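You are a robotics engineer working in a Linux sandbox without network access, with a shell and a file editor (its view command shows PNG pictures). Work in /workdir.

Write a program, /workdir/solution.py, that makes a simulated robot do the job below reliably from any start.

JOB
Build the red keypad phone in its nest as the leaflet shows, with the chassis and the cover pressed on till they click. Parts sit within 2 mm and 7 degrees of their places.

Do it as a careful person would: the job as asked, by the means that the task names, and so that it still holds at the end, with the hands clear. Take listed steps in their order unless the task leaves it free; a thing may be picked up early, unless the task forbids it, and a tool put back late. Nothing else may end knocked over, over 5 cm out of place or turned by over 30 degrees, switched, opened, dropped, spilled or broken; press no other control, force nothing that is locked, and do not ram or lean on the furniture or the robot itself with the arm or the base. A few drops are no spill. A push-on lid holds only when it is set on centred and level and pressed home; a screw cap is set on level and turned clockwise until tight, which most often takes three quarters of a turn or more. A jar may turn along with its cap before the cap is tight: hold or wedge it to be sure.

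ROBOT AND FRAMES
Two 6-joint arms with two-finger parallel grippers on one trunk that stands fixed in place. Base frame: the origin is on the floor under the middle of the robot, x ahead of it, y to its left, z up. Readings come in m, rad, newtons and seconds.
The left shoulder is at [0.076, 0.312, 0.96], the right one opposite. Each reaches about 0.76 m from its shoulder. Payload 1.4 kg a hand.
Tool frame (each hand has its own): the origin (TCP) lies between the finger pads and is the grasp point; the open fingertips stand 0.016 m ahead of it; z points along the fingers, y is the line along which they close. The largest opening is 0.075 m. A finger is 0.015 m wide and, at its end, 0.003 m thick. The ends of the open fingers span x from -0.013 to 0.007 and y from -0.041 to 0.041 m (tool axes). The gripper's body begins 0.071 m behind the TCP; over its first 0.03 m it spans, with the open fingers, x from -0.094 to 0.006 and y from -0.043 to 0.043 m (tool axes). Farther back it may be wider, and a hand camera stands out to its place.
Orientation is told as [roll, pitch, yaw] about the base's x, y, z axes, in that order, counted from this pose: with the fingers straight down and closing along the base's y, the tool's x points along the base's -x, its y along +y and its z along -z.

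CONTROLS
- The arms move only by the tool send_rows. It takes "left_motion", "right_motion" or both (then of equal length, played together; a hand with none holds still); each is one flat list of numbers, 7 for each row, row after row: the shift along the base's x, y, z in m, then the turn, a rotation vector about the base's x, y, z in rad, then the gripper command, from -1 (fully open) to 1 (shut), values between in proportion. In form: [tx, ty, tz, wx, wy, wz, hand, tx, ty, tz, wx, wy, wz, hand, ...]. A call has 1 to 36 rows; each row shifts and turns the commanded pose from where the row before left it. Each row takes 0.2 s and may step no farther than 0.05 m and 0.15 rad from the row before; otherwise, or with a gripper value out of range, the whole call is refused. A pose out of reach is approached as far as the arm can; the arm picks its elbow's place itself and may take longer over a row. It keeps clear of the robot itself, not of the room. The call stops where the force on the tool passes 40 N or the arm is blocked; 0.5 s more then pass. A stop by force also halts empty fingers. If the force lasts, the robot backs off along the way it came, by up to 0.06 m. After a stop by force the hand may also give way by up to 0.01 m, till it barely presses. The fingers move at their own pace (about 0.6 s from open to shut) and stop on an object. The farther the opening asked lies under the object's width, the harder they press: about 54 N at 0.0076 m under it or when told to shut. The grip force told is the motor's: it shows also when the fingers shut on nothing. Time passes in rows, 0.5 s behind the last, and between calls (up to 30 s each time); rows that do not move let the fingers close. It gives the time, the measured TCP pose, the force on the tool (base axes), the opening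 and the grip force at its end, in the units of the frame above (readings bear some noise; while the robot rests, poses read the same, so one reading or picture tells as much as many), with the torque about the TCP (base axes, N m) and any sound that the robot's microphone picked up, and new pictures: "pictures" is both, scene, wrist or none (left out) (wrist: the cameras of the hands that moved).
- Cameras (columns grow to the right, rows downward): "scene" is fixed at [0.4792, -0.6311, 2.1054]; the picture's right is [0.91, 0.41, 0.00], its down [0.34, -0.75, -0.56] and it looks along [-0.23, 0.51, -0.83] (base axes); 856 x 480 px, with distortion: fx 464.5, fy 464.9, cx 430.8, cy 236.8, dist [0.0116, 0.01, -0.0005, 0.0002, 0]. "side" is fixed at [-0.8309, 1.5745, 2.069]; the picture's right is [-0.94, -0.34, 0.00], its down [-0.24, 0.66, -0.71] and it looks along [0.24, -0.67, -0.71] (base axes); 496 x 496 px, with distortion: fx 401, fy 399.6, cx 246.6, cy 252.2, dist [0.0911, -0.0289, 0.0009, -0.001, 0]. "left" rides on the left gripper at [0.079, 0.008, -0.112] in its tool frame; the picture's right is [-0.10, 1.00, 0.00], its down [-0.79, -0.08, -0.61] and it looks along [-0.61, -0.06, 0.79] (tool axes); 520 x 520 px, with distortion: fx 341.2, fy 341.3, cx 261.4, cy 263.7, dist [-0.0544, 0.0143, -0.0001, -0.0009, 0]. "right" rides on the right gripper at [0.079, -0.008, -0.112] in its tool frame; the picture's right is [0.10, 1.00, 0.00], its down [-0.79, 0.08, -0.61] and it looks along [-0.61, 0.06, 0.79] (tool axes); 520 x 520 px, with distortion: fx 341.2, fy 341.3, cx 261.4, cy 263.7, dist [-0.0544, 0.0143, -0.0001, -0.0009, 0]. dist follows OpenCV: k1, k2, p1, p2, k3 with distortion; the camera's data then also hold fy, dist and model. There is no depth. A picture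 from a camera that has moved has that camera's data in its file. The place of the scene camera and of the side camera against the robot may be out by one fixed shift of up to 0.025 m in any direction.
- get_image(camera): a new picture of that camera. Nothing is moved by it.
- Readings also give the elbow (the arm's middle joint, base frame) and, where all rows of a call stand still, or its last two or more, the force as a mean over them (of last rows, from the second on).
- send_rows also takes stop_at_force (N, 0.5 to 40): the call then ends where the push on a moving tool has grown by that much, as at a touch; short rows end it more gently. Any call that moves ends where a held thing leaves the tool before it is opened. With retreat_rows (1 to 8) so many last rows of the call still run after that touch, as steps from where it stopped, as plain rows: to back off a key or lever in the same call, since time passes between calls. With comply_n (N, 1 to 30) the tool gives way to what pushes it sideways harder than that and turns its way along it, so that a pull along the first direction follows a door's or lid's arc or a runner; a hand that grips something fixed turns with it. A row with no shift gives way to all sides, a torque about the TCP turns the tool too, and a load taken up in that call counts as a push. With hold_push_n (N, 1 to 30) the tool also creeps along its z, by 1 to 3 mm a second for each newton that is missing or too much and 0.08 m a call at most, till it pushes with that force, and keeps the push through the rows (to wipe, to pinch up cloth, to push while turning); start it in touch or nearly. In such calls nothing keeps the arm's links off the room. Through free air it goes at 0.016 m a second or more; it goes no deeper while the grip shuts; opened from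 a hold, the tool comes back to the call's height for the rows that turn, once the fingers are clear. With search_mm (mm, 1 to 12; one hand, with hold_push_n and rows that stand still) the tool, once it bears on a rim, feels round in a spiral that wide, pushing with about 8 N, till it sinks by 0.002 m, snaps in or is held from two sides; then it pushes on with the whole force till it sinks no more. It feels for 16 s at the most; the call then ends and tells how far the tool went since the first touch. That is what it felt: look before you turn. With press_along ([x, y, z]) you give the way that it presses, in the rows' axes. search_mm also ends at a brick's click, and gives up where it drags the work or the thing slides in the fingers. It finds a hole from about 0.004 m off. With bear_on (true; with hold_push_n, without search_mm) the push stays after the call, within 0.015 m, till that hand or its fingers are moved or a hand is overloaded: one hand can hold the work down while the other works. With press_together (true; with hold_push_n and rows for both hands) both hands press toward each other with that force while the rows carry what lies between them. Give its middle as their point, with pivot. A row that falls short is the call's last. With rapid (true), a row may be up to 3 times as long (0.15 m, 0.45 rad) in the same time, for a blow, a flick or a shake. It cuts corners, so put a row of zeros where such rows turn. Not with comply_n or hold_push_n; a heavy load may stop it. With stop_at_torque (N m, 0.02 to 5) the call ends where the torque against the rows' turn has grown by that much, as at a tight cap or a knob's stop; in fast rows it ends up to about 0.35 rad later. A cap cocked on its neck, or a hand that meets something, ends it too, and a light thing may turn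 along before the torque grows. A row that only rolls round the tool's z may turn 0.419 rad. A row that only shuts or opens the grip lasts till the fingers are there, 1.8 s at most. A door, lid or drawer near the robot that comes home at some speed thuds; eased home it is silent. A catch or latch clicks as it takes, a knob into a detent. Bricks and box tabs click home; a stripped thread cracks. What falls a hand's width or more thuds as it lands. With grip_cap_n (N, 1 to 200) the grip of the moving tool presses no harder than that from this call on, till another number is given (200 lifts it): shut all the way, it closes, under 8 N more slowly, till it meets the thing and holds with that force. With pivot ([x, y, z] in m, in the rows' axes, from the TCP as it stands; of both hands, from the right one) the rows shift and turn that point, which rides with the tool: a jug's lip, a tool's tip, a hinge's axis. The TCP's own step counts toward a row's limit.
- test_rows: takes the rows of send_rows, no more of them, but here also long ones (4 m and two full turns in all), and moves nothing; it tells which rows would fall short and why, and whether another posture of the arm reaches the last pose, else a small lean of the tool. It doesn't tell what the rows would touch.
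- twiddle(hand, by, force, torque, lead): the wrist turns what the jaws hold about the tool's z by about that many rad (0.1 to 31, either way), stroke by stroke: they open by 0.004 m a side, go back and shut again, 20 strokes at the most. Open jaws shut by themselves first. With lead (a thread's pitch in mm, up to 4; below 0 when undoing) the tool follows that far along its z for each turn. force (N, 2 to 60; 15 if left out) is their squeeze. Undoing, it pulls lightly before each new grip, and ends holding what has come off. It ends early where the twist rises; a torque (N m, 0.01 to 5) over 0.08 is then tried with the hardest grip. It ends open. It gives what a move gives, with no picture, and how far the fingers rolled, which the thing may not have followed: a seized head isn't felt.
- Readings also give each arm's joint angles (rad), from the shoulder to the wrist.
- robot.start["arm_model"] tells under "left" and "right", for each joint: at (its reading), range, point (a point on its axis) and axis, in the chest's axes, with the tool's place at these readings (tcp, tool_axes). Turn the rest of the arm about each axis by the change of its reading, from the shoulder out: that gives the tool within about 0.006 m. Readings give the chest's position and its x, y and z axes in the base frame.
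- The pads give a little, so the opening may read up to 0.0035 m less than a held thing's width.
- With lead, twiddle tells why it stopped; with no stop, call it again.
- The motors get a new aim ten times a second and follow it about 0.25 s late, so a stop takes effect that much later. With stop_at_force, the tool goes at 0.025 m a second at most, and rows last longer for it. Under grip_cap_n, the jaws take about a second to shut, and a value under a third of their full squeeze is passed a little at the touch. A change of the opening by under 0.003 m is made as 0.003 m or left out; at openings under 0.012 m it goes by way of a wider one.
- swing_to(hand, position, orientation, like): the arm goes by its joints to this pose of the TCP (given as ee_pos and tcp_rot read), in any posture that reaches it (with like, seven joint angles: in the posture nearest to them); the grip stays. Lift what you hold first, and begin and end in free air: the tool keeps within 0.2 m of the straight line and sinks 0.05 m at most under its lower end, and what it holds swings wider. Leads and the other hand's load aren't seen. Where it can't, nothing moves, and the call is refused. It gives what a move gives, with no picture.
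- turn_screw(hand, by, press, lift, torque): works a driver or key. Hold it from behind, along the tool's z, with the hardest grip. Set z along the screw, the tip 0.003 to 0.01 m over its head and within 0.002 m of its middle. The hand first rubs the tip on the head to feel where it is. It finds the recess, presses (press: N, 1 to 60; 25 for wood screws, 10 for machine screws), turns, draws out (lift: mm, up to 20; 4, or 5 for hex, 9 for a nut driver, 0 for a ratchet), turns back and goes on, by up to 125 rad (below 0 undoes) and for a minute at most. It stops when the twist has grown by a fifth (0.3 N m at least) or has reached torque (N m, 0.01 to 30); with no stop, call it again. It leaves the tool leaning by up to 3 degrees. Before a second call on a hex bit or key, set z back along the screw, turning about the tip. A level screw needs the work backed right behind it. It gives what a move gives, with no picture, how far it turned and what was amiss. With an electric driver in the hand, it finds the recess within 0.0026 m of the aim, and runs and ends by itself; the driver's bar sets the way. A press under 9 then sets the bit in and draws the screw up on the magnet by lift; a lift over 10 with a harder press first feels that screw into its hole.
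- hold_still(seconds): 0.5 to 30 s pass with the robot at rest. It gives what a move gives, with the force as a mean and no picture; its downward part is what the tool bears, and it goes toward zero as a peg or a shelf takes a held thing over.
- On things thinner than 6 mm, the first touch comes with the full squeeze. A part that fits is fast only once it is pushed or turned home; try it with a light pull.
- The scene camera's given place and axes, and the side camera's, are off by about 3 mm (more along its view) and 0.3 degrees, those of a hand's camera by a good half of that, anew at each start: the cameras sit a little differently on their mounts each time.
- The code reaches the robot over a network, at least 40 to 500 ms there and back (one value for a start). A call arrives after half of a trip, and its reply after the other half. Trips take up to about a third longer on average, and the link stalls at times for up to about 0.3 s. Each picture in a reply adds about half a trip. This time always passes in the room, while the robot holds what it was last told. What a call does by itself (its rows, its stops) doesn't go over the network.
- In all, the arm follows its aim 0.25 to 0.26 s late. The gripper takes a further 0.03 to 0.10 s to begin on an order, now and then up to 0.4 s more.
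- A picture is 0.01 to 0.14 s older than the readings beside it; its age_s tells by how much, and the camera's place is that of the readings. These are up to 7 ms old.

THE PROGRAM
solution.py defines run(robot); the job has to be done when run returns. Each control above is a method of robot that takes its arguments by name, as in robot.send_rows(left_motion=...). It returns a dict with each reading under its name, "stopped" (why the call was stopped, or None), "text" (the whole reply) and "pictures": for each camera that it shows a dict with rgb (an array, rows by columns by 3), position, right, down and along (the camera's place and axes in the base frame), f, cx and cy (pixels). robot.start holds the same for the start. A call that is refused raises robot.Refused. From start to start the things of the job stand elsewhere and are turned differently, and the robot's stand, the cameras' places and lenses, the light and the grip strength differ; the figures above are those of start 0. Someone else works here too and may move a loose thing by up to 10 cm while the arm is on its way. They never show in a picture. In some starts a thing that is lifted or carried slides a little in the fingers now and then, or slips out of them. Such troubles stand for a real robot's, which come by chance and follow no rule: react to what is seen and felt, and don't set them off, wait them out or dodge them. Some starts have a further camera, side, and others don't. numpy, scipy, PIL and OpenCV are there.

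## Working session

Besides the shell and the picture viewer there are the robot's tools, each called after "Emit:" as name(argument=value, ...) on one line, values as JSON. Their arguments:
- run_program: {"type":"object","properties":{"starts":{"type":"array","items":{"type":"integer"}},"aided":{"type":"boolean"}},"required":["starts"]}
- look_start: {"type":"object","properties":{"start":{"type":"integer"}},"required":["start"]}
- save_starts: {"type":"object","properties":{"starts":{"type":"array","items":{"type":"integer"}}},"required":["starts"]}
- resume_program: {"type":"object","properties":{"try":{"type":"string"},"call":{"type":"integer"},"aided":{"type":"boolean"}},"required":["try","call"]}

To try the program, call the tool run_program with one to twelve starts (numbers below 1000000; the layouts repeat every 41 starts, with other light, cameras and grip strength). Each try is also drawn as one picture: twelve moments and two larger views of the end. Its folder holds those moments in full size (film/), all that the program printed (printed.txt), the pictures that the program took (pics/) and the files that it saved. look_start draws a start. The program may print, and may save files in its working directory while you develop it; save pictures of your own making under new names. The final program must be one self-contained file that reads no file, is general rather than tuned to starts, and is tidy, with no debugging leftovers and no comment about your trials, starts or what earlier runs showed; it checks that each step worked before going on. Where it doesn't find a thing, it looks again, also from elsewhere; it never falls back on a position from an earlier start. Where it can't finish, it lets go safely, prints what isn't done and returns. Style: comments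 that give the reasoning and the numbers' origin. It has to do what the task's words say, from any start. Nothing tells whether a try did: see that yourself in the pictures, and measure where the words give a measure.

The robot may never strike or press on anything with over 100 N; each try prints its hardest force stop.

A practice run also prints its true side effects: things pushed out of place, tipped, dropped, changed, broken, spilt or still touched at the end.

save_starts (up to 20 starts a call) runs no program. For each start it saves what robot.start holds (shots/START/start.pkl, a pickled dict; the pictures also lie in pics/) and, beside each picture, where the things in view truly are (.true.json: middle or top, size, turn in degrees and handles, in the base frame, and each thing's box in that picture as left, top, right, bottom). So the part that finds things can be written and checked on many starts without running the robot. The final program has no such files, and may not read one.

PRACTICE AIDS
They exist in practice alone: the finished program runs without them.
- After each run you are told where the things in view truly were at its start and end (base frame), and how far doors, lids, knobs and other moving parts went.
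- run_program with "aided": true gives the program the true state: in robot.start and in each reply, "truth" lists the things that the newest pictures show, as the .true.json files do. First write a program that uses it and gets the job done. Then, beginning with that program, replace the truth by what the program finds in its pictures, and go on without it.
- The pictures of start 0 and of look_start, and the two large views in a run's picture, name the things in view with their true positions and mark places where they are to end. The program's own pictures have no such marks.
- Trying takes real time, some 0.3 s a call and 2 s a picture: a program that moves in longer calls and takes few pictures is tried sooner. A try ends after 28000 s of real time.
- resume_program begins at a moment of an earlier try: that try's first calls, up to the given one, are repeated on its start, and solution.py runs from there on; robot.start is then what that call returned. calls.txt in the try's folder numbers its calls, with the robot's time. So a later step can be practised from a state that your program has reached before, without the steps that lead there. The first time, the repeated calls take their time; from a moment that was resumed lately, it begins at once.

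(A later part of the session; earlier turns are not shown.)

```bash
cd /workdir; wc -l src/*.py; cat src/00_head.py src/10_geom.py; ls dev tools runs | head -120
```

```text
    7 src/00_head.py
   63 src/10_geom.py
   87 src/20_shapes.py
   51 src/25_models.py
  327 src/30_vision.py
  151 src/35_find.py
  300 src/40_arm.py
  259 src/50_world.py
  146 src/60_plan.py
  400 src/70_job.py
   16 src/90_run.py
 1807 total
"""Build the red keypad phone in its nest.

The arms are soft and their readings are millimetres and degrees out, while the parts have some
0.6 mm of play. So all places come from the hands' cameras: the edges of block models of the parts
are fitted to each picture, which tells where the hand is against the mat or the nest, how the part
lies in the fingers, and afterwards whether it lies flat in its seat.
"""
from collections import namedtuple
from contextlib import suppress

import cv2
import numpy as np
from scipy.optimize import linprog
from scipy.spatial.transform import Rotation

MM = 0.001
DEG = np.pi / 180
UNITS = np.repeat([MM, DEG], 3)


# ---------------------------------------------------------------- geometry

def turn(vector):
    return Rotation.from_rotvec(vector).as_matrix()


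def turn_of(matrix):
    return Rotation.from_matrix(matrix).as_rotvec()


def pose(rotation, position):
    frame = np.eye(4)
    frame[:3, :3], frame[:3, 3] = rotation, position
    return frame


def flat_pose(x, y, z, yaw=0.0):
    return pose(turn([0, 0, yaw]), [x, y, z])


def inverse(frame):
    return pose(frame[:3, :3].T, -frame[:3, :3].T @ frame[:3, 3])


def apply(frame, points):
    return np.asarray(points) @ frame[:3, :3].T + frame[:3, 3]


def nudged(frame, step):
    """The frame after a shift step[:3] and a turn step[3:] in its own axes."""
    return frame @ pose(turn(step[3:]), step[:3])


def step_between(start, end):
    """The step for which nudged(start, step) is end."""
    relative = inverse(start) @ end
    return np.r_[relative[:3, 3], turn_of(relative[:3, :3])]


def yaw_of(frame):
    return np.arctan2(frame[1, 0], frame[0, 0])


def wrapped(angle):
    return (angle + np.pi) % (2 * np.pi) - np.pi


def nearest_turn(matrix):
    left, _, right = np.linalg.svd(matrix)
    return left @ right
dev:
exp1.py
exp10.py
exp11.py
exp12.py
exp13.py
exp14.py
exp2.py
exp3.py
exp4.py
exp5.py
exp6.py
exp7.py
exp8.py
exp9.py
hooks.py
photo.py
photo2.py
run1.py

runs:
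004_start0
005_start0
006_start4
007_start11
008_start4
009_start0
009_start1
009_start10
009_start12
009_start2
009_start3
009_start33
009_start5
009_start6
009_start7
009_start8
009_start9
010_start7
011_start4
012_start4
013_start5
014_start3
015_start4
016_start45
017_start45
017_start7
018_start4
018_start5
019_start4
020_start4
021_start45
021_start46
021_start7
022_start45
023_start45
024_start45
025_start45
026_start45
027_start45
028_start4
028_start45
028_start5
028_start7
029_start3
029_start45
029_start5
030_start45
031_start45
031_start5
032_start45
033_start45
034_start45
035_start45
036_start45
037_start45
038_start41
038_start43
038_start48
038_start49
038_start54
038_start57
039_start48
040_start102
040_start107
040_start112
040_start117
040_start121
040_start82
040_start83
040_start84
040_start89
040_start90
040_start95
040_start98
041_start126
041_start127
041_start128
042_start126
043_start126
043_start63
043_start74
043_start75

tools:
a1.py
a2.py
a3.py
a4.py
a5.py
a6.py
a7.py
agree.py
b1.py
b2.py
b3.py
ba.pkl
ba.py
boot.py
c1.pkl
```

```bash
cd /workdir; cat src/40_arm.py src/50_world.py
```

```text
# -------------------------------------------------------------------- arms

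DOWN = np.diag([-1.0, 1.0, -1.0])       # the tool's axes at roll = pitch = yaw = 0
JOINTS = [0, 1, 3, 4, 5, 6]             # the third of the seven readings is no joint
FULL_OPENING = 0.075
FINGER_END = 16.3                       # mm ahead of the TCP, where the fingertips touch
TRAVEL_Z = BENCH_Z + 0.065              # the TCP's height between places: the tips pass 20 mm over the phone
# How far a joint's command runs ahead before the joint follows (friction, and play in the base joint).
SLACK = np.array([6.0, 9.0, 5.5, 5.0, 4.5, 4.0]) * 1e-3
STEADY_BEND = 0.7                       # with its elbow straighter than this (rad) the hand wanders by some mm
MOST_LAG = 0.008                        # a command this far beyond an obstacle presses with about 4 N


class Trouble(Exception):
    """A step didn't work."""


class Lost(Trouble):
    """A thing is not where it was, or has left the fingers."""

    def __init__(self, thing):
        super().__init__(f'the {thing.name} is not where it was')
        self.thing = thing


def tool_axes(yaw, lean=0.0):
    """Fingers down, closing along y at yaw 0, and leaning away from the camera about the closing axis."""
    return turn([0, 0, yaw]) @ turn([0, -lean, 0]) @ DOWN


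def fingertip(axes):
    """From the TCP to where the shut fingers first touch a level top: their flat end, or its edge."""
    ends = np.array([[6, 0, FINGER_END], [-6.3, 0, FINGER_END]]) * MM @ axes.T
    return ends[ends[:, 2] < ends[:, 2].min() + 0.7 * MM].mean(0)


def raised(frame, height):
    return flat_pose(0, 0, height) @ frame


def line(start, end, pace, least=1):
    """Frames from start (left out) to end, at most pace metres and 0.12 rad apart."""
    shift, swing = end[:3, 3] - start[:3, 3], turn_of(end[:3, :3] @ start[:3, :3].T)
    count = max(least, int(np.ceil(max(np.linalg.norm(shift) / pace, np.linalg.norm(swing) / 0.12))))
    return [pose(turn(swing * share) @ start[:3, :3], start[:3, 3] + shift * share)
            for share in np.arange(1, count + 1) / count]


class Arm:
    """One arm: its kinematics, its readings, and where its hand truly is."""

    def __init__(self, robot, side):
        self.robot, self.side = robot, side
        start, model = robot.start, robot.start['arm_model'][side]
        chest = pose(np.array(start['chest axes']).T, start['chest position'])
        self.zero, self.limits = np.array(model['at'])[JOINTS], np.array(model['range'])[JOINTS]
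        self.pivots = apply(chest, np.array(model['point'])[JOINTS])
        axes = np.array(model['axis'])[JOINTS] @ chest[:3, :3].T
        self.axes = axes / np.linalg.norm(axes, axis=1, keepdims=True)
        self.tool = chest @ pose(nearest_turn(np.array(model['tool_axes']).T), model['tcp'])
        self.hand = Thing(side + ' hand', None, np.eye(4))
        self.error = np.zeros(6)
        self.note(start)
        picture = start['pictures'][side]
        lens = pose(nearest_turn(np.c_[picture['right'], picture['down'], picture['along']]), picture['position'])
        self.camera = Thing(side + ' camera', None, inverse(self.read) @ lens, SURE, self.hand)
        self.cast = np.zeros(3)
        self.aim, self.grip, self.strain, self.adrift = self.read, -1.0, np.zeros(6), False
        self.load, self.load_width, self.sounds = None, 0.0, set()

    def forward(self, joints):
        """The tool's frame at these joint angles, and its motion per joint (shift over turn)."""
        frame, axes, pivots = np.eye(4), [], []
        for axis, pivot, rotation in zip(self.axes, self.pivots, turn(self.axes * (joints - self.zero)[:, None])):
            axes.append(frame[:3, :3] @ axis)
            pivots.append(apply(frame, pivot))
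            frame = frame @ pose(rotation, pivot - rotation @ pivot)
        frame = frame @ self.tool
        return frame, np.c_[np.cross(axes, frame[:3, 3] - pivots), axes].T

    def solve(self, frame):
        """The joint angles for a tool frame, elbow up, or None if it is out of reach."""
        joints = np.array([0, 0.7, 1.4, 0.8, np.pi / 2, 0])
        heading = np.arctan2(*(frame[:2, 3] - self.pivots[0, :2])[::-1])
        joints[0] = heading * self.axes[0, 2]
        rest = self.forward(joints)
        joints[5] = wrapped(yaw_of(frame) - yaw_of(rest[0])) * np.sign(rest[1][5, 5])
        for _ in range(25):
            now, motion = self.forward(joints)
            miss = np.r_[frame[:3, 3] - now[:3, 3], turn_of(frame[:3, :3] @ now[:3, :3].T)]
            if np.abs(miss).max() < 1e-5:
                return joints
            step = motion.T @ np.linalg.solve(motion @ motion.T + 1e-6 * np.eye(6), miss)
            joints = np.clip(joints + step * min(1, 0.5 / np.abs(step).max()), *self.limits.T)
        return None

    def room(self, frame, bend=STEADY_BEND):
        """How far (rad) the joints stay from their limits and the elbow from this bend, at a true pose."""
        joints = self.solve(self.read_of(frame))
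        if joints is None:
            return -1.0
        return min((joints - self.limits[:, 0]).min(), (self.limits[:, 1] - joints).min(), (joints[2] - bend) / 2)

    # The hand's error against its reading is nearly constant in the upright plane of the arm.

    def plane(self, frame):
        return turn([0, 0, np.arctan2(*(frame[:2, 3] - self.pivots[0, :2])[::-1])])

    def true_of(self, read, sign=1):
        plane, error = self.plane(read), sign * self.error
        return pose(turn(plane @ error[3:]) @ read[:3, :3], read[:3, 3] + plane @ error[:3])

    def read_of(self, true):
        return self.true_of(true, -1)

    def learn_error(self, read):
        plane, true = self.plane(read), self.hand.place
        self.error = np.r_[(true[:3, 3] - read[:3, 3]) @ plane, turn_of(true[:3, :3] @ read[:3, :3].T) @ plane]

    def note(self, reply):
        self.reply, self.opening = reply, reply[self.side + '_opening']
        self.joints = np.array(reply[self.side + '_joint angles'])[JOINTS]
        self.read = pose(Rotation.from_euler('xyz', reply[self.side + '_tcp_rot']).as_matrix() @ DOWN,
                         reply[self.side + '_ee_pos'])
        self.hand.place = self.true_of(self.read)

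    def rows(self, aims):
        """The rows that lead through these frames, and the frame that they end at."""
        rows, end = [], self.aim
        for aim in aims:
            # The robot takes rows to 0.1 mm, so the running sum is kept of the rounded ones.
            row = np.round(np.r_[aim[:3, 3] - end[:3, 3], turn_of(aim[:3, :3] @ end[:3, :3].T)], 4)
            end = pose(turn(row[3:]) @ end[:3, :3], end[:3, 3] + row[:3])
            rows += row.tolist() + [self.grip]
        return {self.side + '_motion': rows}, end

    def send(self, aims, opening=None, **options):
        """Command these frames, one a row, and return the last reply."""
        if opening is not None:
            self.grip = float(np.clip(1 - 2 * opening / FULL_OPENING, -1, 1))
        for first in range(0, len(aims), 36):
            rows, end = self.rows(aims[first:first + 36])
            reply = self.robot.send_rows(**{**rows, 'pictures': 'wrist' if first + 36 >= len(aims) else 'none', **options})
            self.note(reply)
            self.sounds |= {sound for sound in ('snap', 'click', 'pop') if sound in reply['text'].partition('heard:')[2]}
            halted = bool(reply['stopped']) or 'out of reach' in reply['text']
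            self.aim, self.strain, self.adrift = (self.read, np.zeros(6), True) if halted else (end, self.strain, self.adrift)
            # The pads give by up to 3.5 mm; fingers that come closer, or as close as told, are empty.
            empty = max(self.load_width - 4 * MM, (1 - self.grip) / 2 * FULL_OPENING + 0.5 * MM)
            if self.load and ('left the tool' in reply['text'] or self.opening < empty):
                part, self.load = self.load, None
                part.put(part.frame, SURE)
                raise Lost(part)
            if halted:
                # The arm was still moving then, so the picture and the readings don't agree.
                self.reply = {**reply, 'pictures': {}}
                break
        return reply

    def clears_body(self, *targets):
        """Whether the robot lets the arm go to these true poses, and 8 mm nearer to its trunk."""
        aims, joints = [], self.joints
        for target in targets:
            inward = target[:3, 3] * [-1, -1, 0]
            end = self.solve(self.read_of(flat_pose(*0.008 * inward / np.linalg.norm(inward)) @ target))
            if end is None:
                return False
            aims += [self.forward(joints + (end - joints) * share)[0] for share in (1 / 3, 2 / 3, 1)]
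            joints = end
        return 'body' not in self.robot.test_rows(**self.rows(aims)[0])['text']

    def view(self):
        if self.side not in self.reply['pictures']:
            self.fingers(None, 1)
        picture = self.reply['pictures'].get(self.side) or self.robot.get_image(camera=self.side)['pictures'][self.side]
        view = View(picture, self.camera, self.opening)
        view.cast, view.read = self.cast, self.read
        return view

    def route(self, target):
        """Frames up to the travel height, across by the joints, and down to the true pose target."""
        end = self.read_of(target)
        if np.linalg.norm(step_between(self.aim, end) * [1, 1, 0, 0.03, 0.03, 0.03]) < 0.02:
            return line(self.aim, end, 0.02)
        level = TRAVEL_Z - self.error[2]
        up, over = (raised(frame, max(0, level - frame[2, 3])) for frame in (self.aim, end))
        first, last = self.solve(up), self.solve(over)
        if first is None:
            up, first = self.aim, self.joints
        if last is None:
            raise Trouble('it is out of reach')
        count = int(max(np.linalg.norm(over[:3, 3] - up[:3, 3]) / 0.036,
                        (np.abs(last - first) @ [1, 0, 0.3, 0.5, 0.5, 1]) / 0.125)) + 2
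        frames = line(self.aim, up, 0.015) if up[2, 3] > self.aim[2, 3] else []
        for share in np.arange(1, count + 1) / count:
            frame = self.forward(first + (last - first) * share)[0]
            frame = raised(frame, max(0, level - frame[2, 3]))
            frames += line(frames[-1] if frames else self.aim, frame, 0.045)
        return frames + (line(over, end, 0.015, 2) if over[2, 3] > end[2, 3] else [])

    def travel(self, target, opening=None, straight=False, **options):
        """Go to the true pose target: by way of the travel height, or straight."""
        aims = line(self.aim, self.read_of(target), 0.025) if straight else self.route(target)
        before, after = (self.solve(frame) for frame in ([self.aim] + aims)[-2:])
        self.strain = np.zeros(6) if before is None or after is None else np.clip((after - before) / SLACK / 2, -1, 1)
        adrift, self.adrift = self.adrift, False
        self.send(aims + aims[-1:], opening, **options)
        if adrift and not self.adrift:
            # After a halt the robot's aim is known to a centimetre only. In free air it leads the hand by the slack.
            self.aim = flat_pose(*self.forward(self.joints)[1][:3] @ (self.strain * SLACK)) @ self.read

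    def adjust(self, target, opening=None, **options):
        """A small move of the hand to the true pose target.

        A joint that is to move against the way it is strained gets its slack added, so that
        all joints set off together and the hand goes straight.
        """
        lag = np.clip(self.aim[:3, 3] - self.read[:3, 3], -MOST_LAG, MOST_LAG)
        frames = pose(self.aim[:3, :3], self.read[:3, 3] + lag), self.read_of(target), self.read
        commanded, wanted, now = joints = [self.solve(frame) for frame in frames]
        if any(angles is None for angles in joints):
            return self.send(line(self.aim, self.read_of(target), 0.01, 2), opening, **options)
        way = wanted - now
        want = np.tanh(way / 0.002)
        taken_up = 0.7 * (want - self.strain) * np.abs(want)
        self.strain = self.strain + taken_up / 0.7
        start = commanded + taken_up * SLACK
        count = 1 + int(np.linalg.norm(target[:3, 3] - self.hand.place[:3, 3]) / 0.004 + np.abs(way).max() / 0.08)
        aims = [self.forward(start + way * share)[0] for share in np.arange(1, count + 1) / count]
        # A picture is a little older than the readings, so the hand rests for a row before one.
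        return self.send(aims + aims[-1:] * ('pictures' not in options), opening, **options)

    def fingertips(self, frame):
        """The corners of the fingers' ends, with the hand at this frame."""
        return apply(frame, [[x * 6 * MM, y * self.opening / 2, FINGER_END * MM] for x in (-1, 1) for y in (-1, 1)])

    def miss(self, target):
        """How far (mm) the hand is from a true pose: along and across its jaws, and in height."""
        off = self.hand.place[:3, 3] - target[:3, 3]
        across = target[:3, 1]
        return np.array([off @ np.cross(across, [0, 0, -1]), off @ across, off[2]]) / MM

    def creep(self, target, opening=None):
        """One small step toward the true pose target.

        Each new aim leaves the soft arm some 0.5 mm off at random. Correcting that in full would
        only add to it, so a step makes up for less than half of the miss, and for 1.5 mm at most.
        """
        shift, swing = 0.4 * (target - self.hand.place)[:3, 3], 0.4 * turn_of(target[:3, :3] @ self.hand.place[:3, :3].T)
        shift[:2] /= max(1, np.linalg.norm(shift[:2]) / (1.5 * MM))
        lag = np.clip((self.aim - self.read)[:3, 3] + shift, -MOST_LAG, MOST_LAG)
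        self.send([pose(turn(swing) @ self.aim[:3, :3], self.read[:3, 3] + lag)], opening, pictures='none')

    def reach(self, target, within, tries=12):
        """Move until the readings put the hand within so many mm of the target."""
        for number in range(tries):
            if np.linalg.norm(step_between(self.hand.place, target) / UNITS) > (5 if number else 2.5):
                self.adjust(target, pictures='none')
            else:
                self.creep(target)
            if (np.abs(self.miss(target)) < within).all():
                break

    def settle(self, target, opening, within, least):
        """The same in at least so many steps, with the fingers working by 3 mm at about this opening.

        Moving fingers shake the joints loose, and the hand then sinks or rises by up to 3 mm to
        where it is in balance. So that is done now, and not when they close on a part.
        """
        for number in range(1, 30):
            self.creep(target, opening + 3.2 * MM * (self.opening < opening + 1.6 * MM))
            if number >= least and (np.abs(self.miss(target)) < within).all():
                break

    def lower(self, target, deep):
        """Feel the way down to the true pose target; under deep (mm) over it, a stop is taken for the bottom.

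        What lands on a wall bears on it with some 2 N only, and the next steps slide it off.
        """
        lowest, stalled = np.inf, 0
        for _ in range(40):
            self.creep(raised(target, (self.miss(target)[2] - 3.5) * MM))
            height, bearing = self.miss(target)[2], (self.read - self.aim)[2, 3] > MOST_LAG - 2.5 * MM
            lowest, stalled = (height, 0) if height < lowest - 0.3 else (lowest, stalled + bearing)
            note('   low', self.miss(target), (self.aim - self.read)[:3, 3] / MM) if CONFIG.get('lows') else None
            if height < 0.5 or stalled >= (2 if height < deep else 10):
                break

    def rise(self, height, **options):
        return self.adjust(raised(self.hand.place, height), **options)

    def relax(self):
        """Take the strain off the joints, so that none breaks loose later."""
        self.strain = np.zeros(6)
        self.send([self.read], pictures='none')

    def fingers(self, opening, rows, **options):
        return self.send([self.aim] * rows, opening, **options)


# --------------------------------------------------------------- the bench

BENCH_AREA = (0.14, 0.76, -0.52, 0.52)
# Where a hand's camera looks from when it searches: x, y (for the left hand), z and lean.
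LOOKOUTS = [(0.24, 0.22, 1.0, -5), (0.36, 0.2, 1.0, 0), (0.46, 0.24, 0.92, 0), (0.52, 0.33, 0.92, 14),
            (0.48, 0.15, 0.91, 15), (0.24, 0.05, 0.97, -5), (0.26, 0.38, 0.97, -5), (0.36, 0.05, 0.93, 6)]
PARKED = (0.27, 0.4, 0.95)
ON_RISER = (0.2, 0.2, 0.05, 0.1, 0.1, 0.3)
LYING = (0, 0, 1.5, 2, 2, 0)            # on the bench, on a mat, or aslant on its edge
FALLEN = (3, 3, 1, 5, 5, 8)
# Where a lost part is sought from: metres ahead and aside of its last place, and the hand's turn.
SEARCH = [(0, 0, 0), (0.07, 0, 0), (-0.07, 0, 0), (0, 0.08, 50), (0, -0.08, -50), (0, 0, 80), (0, 0, -80)]


def is_large(part):
    return part.shape.size.max() > 0.1


class World:
    """What is known of the things on the bench, and the looking that keeps it true."""

    def __init__(self, robot):
        self.arms = {side: Arm(robot, side) for side in ('left', 'right')}
        self.things = {name: Thing(name, shape, flat_pose(0, 0, BENCH_Z)) for name, shape in SHAPES.items()}
        for mat, kit in KITS.items():
            for name, spot in kit.items():
                self[name].put(flat_pose(*np.array([*spot, RISER_TOP[mat]]) * MM), ON_RISER, self[mat])
        self.known, self.fixes = [], {}

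    def __getitem__(self, name):
        return self.things[name]

    def group(self, host):
        """The host and all that it carries."""
        return sorted((thing for thing in self.things.values() if host in thing.chain()), key=lambda thing: thing is not host)

    def park(self, arm):
        x, y, z = PARKED
        arm.travel(pose(tool_axes(0), [x, y * np.sign(arm.pivots[0, 1]), z]), pictures='none')

    def lookout(self, arm, number):
        x, y, z, lean = LOOKOUTS[number]
        arm.travel(pose(tool_axes(0, lean * DEG), [x, y * np.sign(arm.pivots[0, 1]), z]), FULL_OPENING)
        return arm.view()

    def survey(self):
        """Find the mats, the nest, the chassis and the cover."""
        views = []
        for side, arm in self.arms.items():
            self.make_way(arm)
            mine = [self.lookout(arm, number) for number in range(3)]
            settle_camera(mine)
            arm.cast = colour_cast(mine)
            for view in mine:
                view.cast = arm.cast
            self.find(self[side + ' mat'], [(arm, view) for view in mine[:2]], [arm], first=True)
            self.square_up(arm, self[side + ' mat'], mine)
            views += [(arm, view) for view in mine]
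        for name in ('nest', 'chassis', 'battery cover'):
            self.find(self[name], views, list(self.arms.values())[::-1])

    def square_up(self, arm, mat, views):
        """One picture can't tell a turned mat from a turned hand; the hand's way over the mat can."""
        seen = []
        for view in views:
            if self.fix(arm, mat, view, 0.7):
                seen.append((arm.hand.place, view.read))
        if len(seen) > 1:
            true, read = (np.array([complex(*frame[:2, 3]) for frame in frames]) for frames in zip(*seen))
            angle = np.angle(np.vdot(true - true.mean(), read - read.mean()))
            shift = read.mean() - true.mean() * np.exp(1j * angle)
            change = flat_pose(shift.real, shift.imag, 0, angle)
            mat.put(change @ mat.place, SURE)
            arm.hand.place = change @ seen[-1][0]
            arm.learn_error(seen[-1][1])
        arm.note(arm.reply)

    def make_way(self, arm):
        """Park the other arm if it is on this side of its shoulder."""
        for other in self.arms.values():
            if other is not arm and (other.read[1, 3] * np.sign(other.pivots[0, 1]) < 0.33 or other.read[2, 3] < 0.9):
                self.park(other)

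    def find(self, thing, views, arms, first=False):
        """Search the views for the thing, and then new ones from the other lookouts."""
        if self.spot(thing, views, BENCH_AREA, first):
            return
        for number in list(range(3, len(LOOKOUTS))) + [2, 1, 0]:
            for arm in arms:
                self.make_way(arm)
                if self.spot(thing, [(arm, self.lookout(arm, number))], BENCH_AREA, first):
                    return
        raise Trouble(f'the {thing.name} is not to be seen')

    def spot(self, thing, views, area, first=False):
        """Put a loose thing where the views show it best; False if none shows it well."""
        group = self.group(thing)
        others = [other for other in self.known if other not in group]
        cell = np.clip(np.hypot(*thing.shape.size[:2]) / 45, 1 * MM, 5 * MM)
        trials = []
        for arm, view in views:
            arm.hand.put(arm.true_of(view.read), SURE)
            thing.put(flat_pose(0, 0, BENCH_Z), SURE)
            found = sightings(view, group, others, area, cell)
            trials += [(score, place, arm, view) for score, place in found]
        best = None
        for _, place, arm, view in sorted(trials, key=lambda trial: -trial[0])[:2 if first else 6]:
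            for half_turn in (0,) if first else (0, np.pi):
                # Before its first fix a hand's tilt is some degrees out; only then is it fitted too.
                arm.hand.put(arm.true_of(view.read), (5, 5, 5, 4, 4, 2) if first else (0, 0, 2, 0.3, 0.3, 0))
                lying = (1.5, 1.5, 1.5) if thing.name not in (*KITS, 'nest') else (0, 0, 0)
                thing.put(place @ flat_pose(0, 0, lying[0] * MM, half_turn), (40, 40, *lying, 15))
                edges = fit(view, group + others, [arm.hand, thing], (12, 9, 6, 4, 3, 2), group)
                share, count = edges.agreement() if edges else (0, 0)
                merit = share ** 2 * np.sqrt(count)
                note('spot', thing.name, arm.side, thing.place[:3, 3], yaw_of(thing.place) / DEG, share, count)
                if share > 0.6 and count > 30 and (best is None or merit > best[0]):
                    best = merit, thing.place, arm, view, arm.hand.place
        if best is not None:
            _, place, arm, view, arm.hand.place = best
            thing.put(place, SURE if thing.name in (*KITS, 'nest') else LYING)
            self.known = others + group
            if first:
                arm.learn_error(view.read)
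        for arm, _ in views:
            arm.note(arm.reply)
        return best is not None

    def refind(self, arm, part):
        """Search round its last place for a part that has slipped or been moved, and then all over."""
        last = part.frame
        self.known = [thing for thing in self.known if thing is not part]
        heading = np.arctan2(*(last[:2, 3] - arm.pivots[0, :2])[::-1])
        # From this height the smallest part is some 15 px long and the view covers 9 cm to each side.
        height = 0.09 + 0.8 * part.shape.size.max()
        for ahead, aside, swing in SEARCH:
            middle = apply(flat_pose(*last[:2, 3], BENCH_Z, heading), [ahead, aside, 0])
            frames = [pose(axes, middle - axes[:, 2] * height)
                      for axes in (tool_axes(heading + swing * DEG, lean * DEG) for lean in (0, 15, -15, 30, 45))]
            frames = [frame for frame in frames if arm.room(frame, 0.3) > 0.05]
            if frames:
                arm.travel(frames[0], FULL_OPENING)
                if self.make_out(arm, part, last, middle, 0.12):
                    return
        for number in range(len(LOOKOUTS)):
            for arm in self.arms.values():
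                self.make_way(arm)
                self.lookout(arm, number)
                if self.make_out(arm, part, last, arm.hand.place[:3, 3], 0.2):
                    return
        raise Trouble(f'the {part.name} is not to be seen')

    def set_apart(self, part, frame):
        """A large part on the bench is a root of its own: it shows enough edges to fix a hand by."""
        part.put(frame, LYING)
        self.fixes = {key: fix for key, fix in self.fixes.items() if part.name not in key}

    def nearest_root(self, point):
        def distance(root):
            beyond = np.abs(apply(inverse(root.frame), point)[:2]) - root.shape.size[:2] / 2
            return np.linalg.norm(np.maximum(beyond, 0))

        root = min((self[name] for name in ('nest', *KITS)), key=distance)
        return root, distance(root)

    def make_out(self, arm, part, last, middle, span):
        """Seek the part in the newest picture, lying on whatever is there; False if it doesn't show."""
        view, others = arm.view(), self.known
        self.fix(arm, self.nearest_root(middle)[0], view, 0.6)
        eye, top = arm.camera.frame[:3, 3], [0, 0, part.shape.high[0, 2]]
        part.put(flat_pose(0, 0, BENCH_Z + 0.007), SURE)
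        area = np.repeat(middle[:2], 2) + [-span, span, -span, span]
        cell = np.clip(np.hypot(*part.shape.size[:2]) / 45, 1 * MM, 5 * MM)
        best = None
        for score, seen in sightings(view, [part], others, area, cell, 4):
            ray = apply(seen, top) - eye
            for quarter in range(4):
                place = seen @ flat_pose(0, 0, 0, quarter * np.pi / 2)
                for _ in range(3):
                    # The part is where the ray to its top meets the height that it would lie at.
                    place = rested(others, part, place)
                    place[:3, 3] += eye + ray * (apply(place, top)[2] - eye[2]) / ray[2] - apply(place, top)
                for reaches in ((8, 6, 4, 3), (3.01, 2)):
                    part.put(place, FALLEN)
                    edges = fit(view, others + [part], [part], reaches, [part])
                    place = rested(others, part, part.place)
                share = edges.agreement()[0] if edges else 0
                alike = resemblance(view, others + [part], part)
                # A part that looks the same both ways round has most likely kept its turn.
                merit = share * alike * (1 + 0.06 * np.cos(yaw_of(part.place) - yaw_of(last)))
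                note('make out', part.name, score, part.place[:3, 3] / MM, yaw_of(part.place) / DEG, share, alike)
                if share > 0.45 and alike > 0.35 and (best is None or merit > best[0]):
                    best = merit, part.place
        if best is not None:
            root, distance = self.nearest_root(best[1][:3, 3])
            if is_large(part) and distance > 0:
                self.set_apart(part, best[1])
            else:
                part.lay(best[1], FALLEN, root)
            self.known = others + [part]
        record(self, arm, part, view, None)
        return best is not None

    def attend(self, arm, root):
        """Take up the hand's error as it was last seen at this root."""
        if (arm.side, root.name) in self.fixes:
            arm.error = self.fixes[arm.side, root.name][1]
            arm.note(arm.reply)

    def look(self, arm, root, part=None):
        """Fix the hand, what it holds and what the root carries by the newest picture."""
        last = self.fixes.get((arm.side, root.name))
        moved = step_between(last[0], arm.read) if last else np.ones(6)
        edges = self.fix(arm, root, arm.view(), min(1, np.linalg.norm(moved[:3]) / 0.4 + np.linalg.norm(moved[3:]) / 6), part)
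        if edges is None:
            self.fixes.pop((arm.side, root.name), None)
            raise Lost(root)
        arm.learn_error(arm.read)
        self.fixes[arm.side, root.name] = arm.read, arm.error
        return edges

    def fix(self, arm, root, view, far, part=None):
        """Fit a view; far (0 to 1) tells how far the hand has come since its error was last seen."""
        hand, lens = arm.hand, arm.camera.place
        ground = [thing for thing in self.known if root in thing.chain()]
        tracked = ground + [thing for thing in self.known if hand in thing.chain()]
        if part is not root and part in ground:
            ground.remove(part)
        start = arm.true_of(view.read)

        def attempts():
            """Ever wider searches (far, turn of the camera), as long as the best fit is a poor one."""
            yield far, np.zeros(3)
            for wide, enough in [(far, 0.6 if far < 0.1 else 0.8)] + [(1, 0.55)] * int(far < 0.7):
                if share < enough:
                    hand.place = start
                    yield from ((wide, swing) for swing in camera_turns(view, self.known, (4 + 4 * wide) * DEG, ground, 2))

        merit, share, place, doubt = 30, 0, None, None
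        for wide, swing in attempts():
            hand.put(start, np.repeat([1.5 + 9 * wide, 0.25 + wide], 3))
            hand.place = start @ lens @ pose(turn(swing), np.zeros(3)) @ inverse(lens)
            edges = fit(view, self.known, [hand], (9, 6, 4, 3), ground)
            agreed, count = edges.agreement() if edges else (0, 0)
            # A freer hand fits a little better in any case, so it has to fit clearly better.
            if count / (1.25 if wide > far else 1) > merit:
                merit, share, place, doubt = count / (1.25 if wide > far else 1), agreed, hand.place, hand.doubt
        if share < 0.4:
            hand.place = start
            record(self, arm, root, view, None)
            return None
        hand.place, hand.doubt = place, doubt
        if part is not None and part is not root:
            slide_to_fit([view], self.known, part)
        edges = fit(view, self.known, [hand] + [thing for thing in tracked if thing.doubt.any()], (3.01, 2.5, 2), tracked)
        record(self, arm, root, view, edges)
        return edges
```

```bash
cd /workdir; cat src/60_plan.py src/90_run.py; cat build.sh final.sh dev/hooks.py dev/run1.py
```

```text
# ---------------------------------------------------------------- planning

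Step = namedtuple('Step', 'part host seat wall tip across squeeze')
# The leaflet's steps in order. seat: the part's place in its host (mm). wall: how high the walls
# or pins that guide it stand over the seat. tip: the fingertips' height over its underside, chosen
# to clear these walls. across: the axes along which the fingers have room beside it. squeeze: in N.
STEPS = [
    Step('face shell', 'nest', (0, 0, 7.6), 3.8, 1.0, 'y', 20),
    Step('microphone', 'face shell', (53.7, 0, 1.7), 2.3, 2.3, 'xy', 15),
    Step('earpiece', 'face shell', (-52.9, 0, 1.7), 2.3, 2.3, 'xy', 15),
    Step('keypad', 'face shell', (23.8, 0, 1.7), 2.3, 2.3, 'y', 15),
    Step('display', 'face shell', (-23.5, 0, 1.7), 2.3, 2.3, 'y', 15),
    Step('main board', 'face shell', (0, 0, 6.3), 3, -1.6, 'y', 15),
    Step('chassis', 'face shell', (0, 0, 5), 3.5, 2.0, 'y', 25),
    Step('vibration motor', 'chassis', (-17.8, 0, 7.05), 3, 2.6, 'y', 15),
    Step('torch lamp', 'chassis', (-50.8, 15.6, 7.05), 3, 2.8, 'xy', 15),
    Step('camera', 'chassis', (-50.8, -8, 7.05), 3, 2.8, 'x', 15),
    Step('aerial', 'chassis', (53.4, 0, 7.05), 3, 2.8, 'xy', 15),
    Step('loudspeaker', 'chassis', (-33, 0, 7.05), 3, 2.8, 'y', 15),
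    Step('test card', 'chassis', (-2, 0, 10.55), 1.5, -2.5, 'xy', 14),
    Step('small battery', 'chassis', (28, 0, 7.05), 3, 2.8, 'y', 20),
    Step('battery cover', 'chassis', (0, 0, 9), 3, 2.0, 'y', 25),
]
# The parts that click on, each with the steps whose parts lie in sight under it.
CLICKING = {'chassis': STEPS[5:6], 'battery cover': STEPS[7:14]}
LEANS = (0, 5, -5, 10, -10, 15, 20, -20, 25, 30, 35, 40)
FETCH_TIP = 1.8                         # mm, as tip above, for a grip that only brings a part to the bench
DETOUR_COST = 1.5                       # as much as a lean of 18 degrees
Grip = namedtuple('Grip', 'arm hold width yaw lean')


def hold_on(shape, yaw, lean, tip):
    """The hand's frame in a part's frame, with the fingers' patch of contact at the part's middle."""
    x, z = (values.ravel() for values in np.meshgrid(np.arange(-20, 6.1, 0.2), np.arange(FINGER_END, 0, -0.2)))
    # The inner face of a finger: a straight front edge, a flat end and a slanting back edge.
    face = np.c_[x, 0 * x, z][x > -6.3 - 0.73 * (FINGER_END - z)] * MM
    axes = tool_axes(yaw, lean)
    face = face @ axes.T
    lift = tip - face[:, 2].min()
    touching = (face[:, 2] + lift >= 0) & (face[:, 2] + lift <= shape.high[0, 2])
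    return pose(axes, [*-face[touching, :2].mean(0), lift])


def grips_on(shape, arms, across, tip):
    """All the ways to hold a part; at yaw 0 the fingers close along its y."""
    return [Grip(arm, hold_on(shape, yaw * DEG, lean * DEG, tip * MM), shape.size[int(yaw % 180 == 0)], yaw, lean)
            for lean in LEANS for yaw in (0, 90, 180, 270) for arm in arms
            if 'xy'[yaw % 180 == 0] in across and shape.size[int(yaw % 180 == 0)] < FULL_OPENING - 0.01]


def awkwardness(grip, *places):
    """How poor a grip is for a part at these places: a lean narrows both the hold and the view."""
    room = 1
    for place in places:
        end = place @ grip.hold
        room = min(room, grip.arm.room(end))
        if room < 0.07 or grip.arm.room(raised(end, TRAVEL_Z + 0.005 - end[2, 3]), 0.4) < 0.07:
            return np.inf
    return (grip.lean / 15) ** 2 + 0.1 / room


def ranked(grips, *places):
    """The grips that reach all the places, as (cost, grip), best first."""
    costs = [(awkwardness(grip, *places), grip) for grip in grips]
    return sorted((entry for entry in costs if entry[0] < np.inf), key=lambda entry: entry[0])


def fitting_grips(world, step, seat):
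    return [grip for _, grip in ranked(grips_on(SHAPES[step.part], world.arms.values(), step.across, step.tip), seat)]


def allowed(world, grip, *places):
    world.make_way(grip.arm)
    return grip.arm.clears_body(*[place @ grip.hold for place in places])


def crowding(world, part, grip):
    """How high (mm) over the part's underside the ground is where the open fingers must go."""
    along, across = np.meshgrid(np.linspace(-7, 7, 6) * MM, grip.width / 2 + np.linspace(1, 8, 5) * MM)
    spots = np.c_[np.tile(along.ravel(), 2), np.r_[across.ravel(), -across.ravel()], np.zeros(2 * along.size)]
    spots = apply(part.frame @ flat_pose(0, 0, 0, grip.yaw * DEG), spots)
    others = [thing for thing in world.known if thing is not part]
    return (heights(others, spots) - spots[:, 2]).max() / MM


def stages(world, part):
    """For twelve turns of the part, the place nearest to the nest's front with room for it and the fingers."""
    length, width = sorted(part.shape.size[:2])[::-1]
    spine = np.linspace(-0.5, 0.5, 5)[:, None] * (length - width) * np.eye(3)[part.shape.size[:2].argmax()]
    spots = np.stack(np.meshgrid(np.arange(0.25, 0.55, 0.01), np.arange(-0.4, 0.4, 0.01), BENCH_Z), -1).reshape(-1, 3)
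    spots = spots[np.linalg.norm(spots - world['nest'].frame[:3, 3] + [0.07, 0, 0], axis=1).argsort()]
    for yaw in np.arange(12) * 30 * DEG:
        points = spots[:, None] + apply(flat_pose(0, 0, 0, yaw), spine)
        clear = np.ones(len(spots), bool)
        for thing in world.known:
            if thing is not part:
                beyond = np.abs(apply(inverse(thing.frame), points)[..., :2]) - thing.shape.size[:2] / 2
                clear &= np.linalg.norm(np.maximum(beyond, 0), axis=2).min(1) > width / 2 + 0.02
        if clear.any():
            yield flat_pose(*spots[clear.argmax()], yaw)


def detours(world, part, fitting, seat):
    """The ways (cost, grip, stage, later grip) of bringing a part to its seat by way of the bench."""
    fetching = sorted(((0.15 * cost + max(0, crowding(world, part, grip)), grip) for cost, grip
                       in ranked(grips_on(part.shape, world.arms.values(), 'xy', FETCH_TIP), part.frame)), key=lambda entry: entry[0])[:8]
    for stage in stages(world, part):
        way = np.linalg.norm((stage - seat)[:2, 3])
        for later_cost, later in ranked(fitting[:4], stage, seat)[:2]:
            for cost, grip in fetching:
                yield DETOUR_COST + cost + 0.15 * awkwardness(grip, stage) + later_cost + 2 * way, grip, stage, later


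def plan(world, step, seat, failed):
    """The grip for the part where it lies, and where to put it down for a better one (None: straight to its seat).

    failed lists the grips (side, yaw, lean) that have been tried in vain at this place.
    """
    def price(option):
        return option[0] + 2 * failed.count(name_of(option[1]))

    def options():
        part, fitting = world[step.part], fitting_grips(world, step, seat)
        direct = [(cost, grip, None, None) for cost, grip in ranked(fitting, part.frame, seat)]
        # What is thin can't be taken up from the bench again, and it tips less when held by its ends.
        if step.tip < 0:
            yield from sorted(direct, key=lambda option: price(option) + 3 * bool(option[1].yaw % 180))
            return
        # A small part that has fallen goes by the bench in any case: there it lies flat and at a known height.
        if not is_large(part) and part.doubt[2] > 0.5 * MM:
            direct = []
        yield from sorted((option for option in direct if price(option) < DETOUR_COST), key=price)
        yield from sorted(direct + list(detours(world, part, fitting, seat)), key=price)[:40]

    lying = world[step.part].frame
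    for cost, grip, stage, later in options():
        if cost < np.inf and (allowed(world, grip, lying, seat) if stage is None
                              else allowed(world, grip, lying, stage) and allowed(world, later, stage, seat)):
            return grip, stage
    raise Trouble(f'no hand reaches the {step.part}')


def name_of(grip):
    return grip.arm.side, grip.yaw, grip.lean


def run(robot):
    job, to_do = Job(robot), list(STEPS)
    try:
        job.world.survey()
        while to_do:
            job.assemble(to_do[0])
            del to_do[0]
        print('The phone is built; the chassis and the cover have clicked home.')
    except (Trouble, robot.Refused) as reason:
        print(f'Not finished, as {reason}. Not fitted: {", ".join(step.part for step in to_do)}.')
    if job.doubtful:
        print(f'Not seen to lie flat: {", ".join(sorted(job.doubtful))}.')
    with suppress(robot.Refused):
        job.withdraw()
#!/bin/bash
# usage: build.sh "<python dict args>" [runner]
cd /workdir
{ cat src/[1-8]*.py; echo; echo "CONFIG = dict($1)"; cat dev/hooks.py; cat dev/${2:-run1}.py; } > solution.py
python -c "import ast;ast.parse(open('solution.py').read())"
#!/bin/bash
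# builds the final solution.py: sources without the logging lines
cd /workdir
cat src/00_head.py src/[1-9]*.py | grep -v -E '^\s*(note|record)\(' > solution.py
python -c "import ast;ast.parse(open('solution.py').read())" && ! grep -n -E '\b(truth|CONFIG|record)\b|[^._]note\(' solution.py | grep -v 'def note'

# ---- dev hooks
import pickle, os, time, json, traceback
np.set_printoptions(precision=1, suppress=True, linewidth=220, floatmode='fixed')
DEV = dict(calls=0, looks=0, clock=0.0)
def note(*a):
    if a[0] in ('spot',) and not CONFIG.get('spots'): return
    with open('log.txt', 'a') as fh:
        print(f"[{DEV['calls']}|{DEV['looks']}|{DEV['clock']:.0f}]", *[f'{x:.2f}' if isinstance(x, (float, np.floating)) else (f'({x[0]:.2g} {x[1]})' if isinstance(x, tuple) else x) for x in a], file=fh)
def truth(part):
    t = DEV.get('truth', {}).get(part.name)
    return '' if not t else f"T[{t['centre'][0]*1000:.0f} {t['centre'][1]*1000:.0f} {t['foot_top_z'][0]*1000-740:.0f} y{t['yaw']:.0f} t{t.get('tilt', 0)}]"
class Spy:
    def __init__(s, robot): s.r = robot; s.start = robot.start; s.Refused = robot.Refused
    def __getattr__(s, name):
        f = getattr(s.r, name)
        def call(**kw):
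            s.n = vars(s).get('n', 0) + 1
            if s.n > CONFIG.get('most', 1200): raise RuntimeError('call budget')
            o = f(**kw); DEV['calls'] += 1; DEV['clock'] = o.get('clock') or DEV['clock']
            if o.get('truth') and o.get('pictures'): DEV['truth'] = {t['name']: t for t in o['truth']}
            extra = [l for l in o['text'].split('\n') if not l.startswith(('left_', 'right_', 'clock', 'chest', 'pictures', 'truth', 'taken')) and l.strip() != 'taken' and 'joints allow' not in l and 'stops so far' not in l and 'every row is in' not in l]
            if extra: note('   reply:', ' / '.join(extra)[:300])
            with open('replies.pkl', 'ab') as fh: pickle.dump((DEV['calls'], name, kw, {k: v for k, v in o.items() if k != 'pictures'}), fh)
            return o
        return call
def state_of(world):
    name = lambda t: t.name if t else None
    things = list(world.things.values()) + [t for a in world.arms.values() for t in (a.hand, a.camera)]
    return dict(things={t.name: {**{k: v for k, v in vars(t).items() if k not in ('shape', 'host')}, 'host': name(t.host)} for t in things},
                known=[t.name for t in world.known], world={k: v for k, v in vars(world).items() if k not in ('arms', 'things', 'known')},
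                arms={s: {k: (name(v) if k == 'load' else v) for k, v in vars(a).items() if k not in ('robot', 'hand', 'camera')} for s, a in world.arms.items()})
def load_state(world, st):
    things = {t.name: t for t in list(world.things.values()) + [t for a in world.arms.values() for t in (a.hand, a.camera)]}
    for n, d in st['things'].items(): vars(things[n]).update({**d, 'host': things.get(d['host'])})
    world.known = [things[n] for n in st['known']]; vars(world).update(st['world'])
    for s, d in st['arms'].items(): vars(world.arms[s]).update({**d, 'load': things.get(d.get('load'))})
def record(world, arm, root, view, edges):
    DEV['looks'] += 1
    os.makedirs('looks', exist_ok=True)
    st = state_of(world)
    for a in st['arms'].values(): a['reply'] = {k: v for k, v in a['reply'].items() if k != 'pictures'}
    e = None if edges is None else dict(u=view.pixels(edges.in_camera()), r=edges.misses(), w=edges.weight, t=edges.trust, owner=[edges.things[i].name for i in edges.owner])
    pic = dict(rgb=cv2.imencode('.png', view.rgb)[1], f=view.focal[0], fy=view.focal[1], cx=view.centre[0], cy=view.centre[1], dist=view.dist)
    pickle.dump(dict(state=st, side=arm.side, root=root.name, pic=pic, opening=view.opening, read=view.read, edges=e, truth=DEV.get('truth'), calls=DEV['calls']), open(f"looks/{DEV['looks']:03d}.pkl", 'wb'))
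    if edges is None or edges.agreement()[0] < 0.5: note('   weak look', root.name, edges and edges.agreement())
def checkpoint(world, index):
    pickle.dump(dict(state=state_of(world), dev=DEV, index=index), open(f'check{index}.pkl', 'wb'))
    note('=== step', index, STEPS[index].part if index < len(STEPS) else 'end')
def begin(robot):
    spy = Spy(robot)
    if CONFIG.get('resume'):
        folder, index = CONFIG['resume']
        spy.start = pickle.load(open(f'/workdir/runs/{folder}/start.pkl', 'rb'))
        if CONFIG.get('look'):
            ck = pickle.load(open(f"/workdir/runs/{folder}/looks/{CONFIG['look']:03d}.pkl", 'rb')); DEV.update(calls=ck['calls'], looks=CONFIG['look'], truth=ck['truth'] or {})
        else:
            ck = pickle.load(open(f'/workdir/runs/{folder}/check{index}.pkl', 'rb')); DEV.update(ck['dev'])
        job = Job(spy); load_state(job.world, ck['state'])
    else:
        job, index = Job(spy), None
    pickle.dump(spy.start, open('start.pkl', 'wb'))
    return job, index
def run(robot):
    job, index = begin(robot)
    try:
        if index is None:
            job.world.survey(); index = 0
        for i in range(index, CONFIG.get('until', len(STEPS))):
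            checkpoint(job.world, i)
            job.assemble(STEPS[i])
        checkpoint(job.world, i + 1)
        job.withdraw()
        print('done', DEV['calls'], DEV['looks'])
    except Exception: print(''.join(traceback.format_exc().splitlines(True)[-5:]))
```

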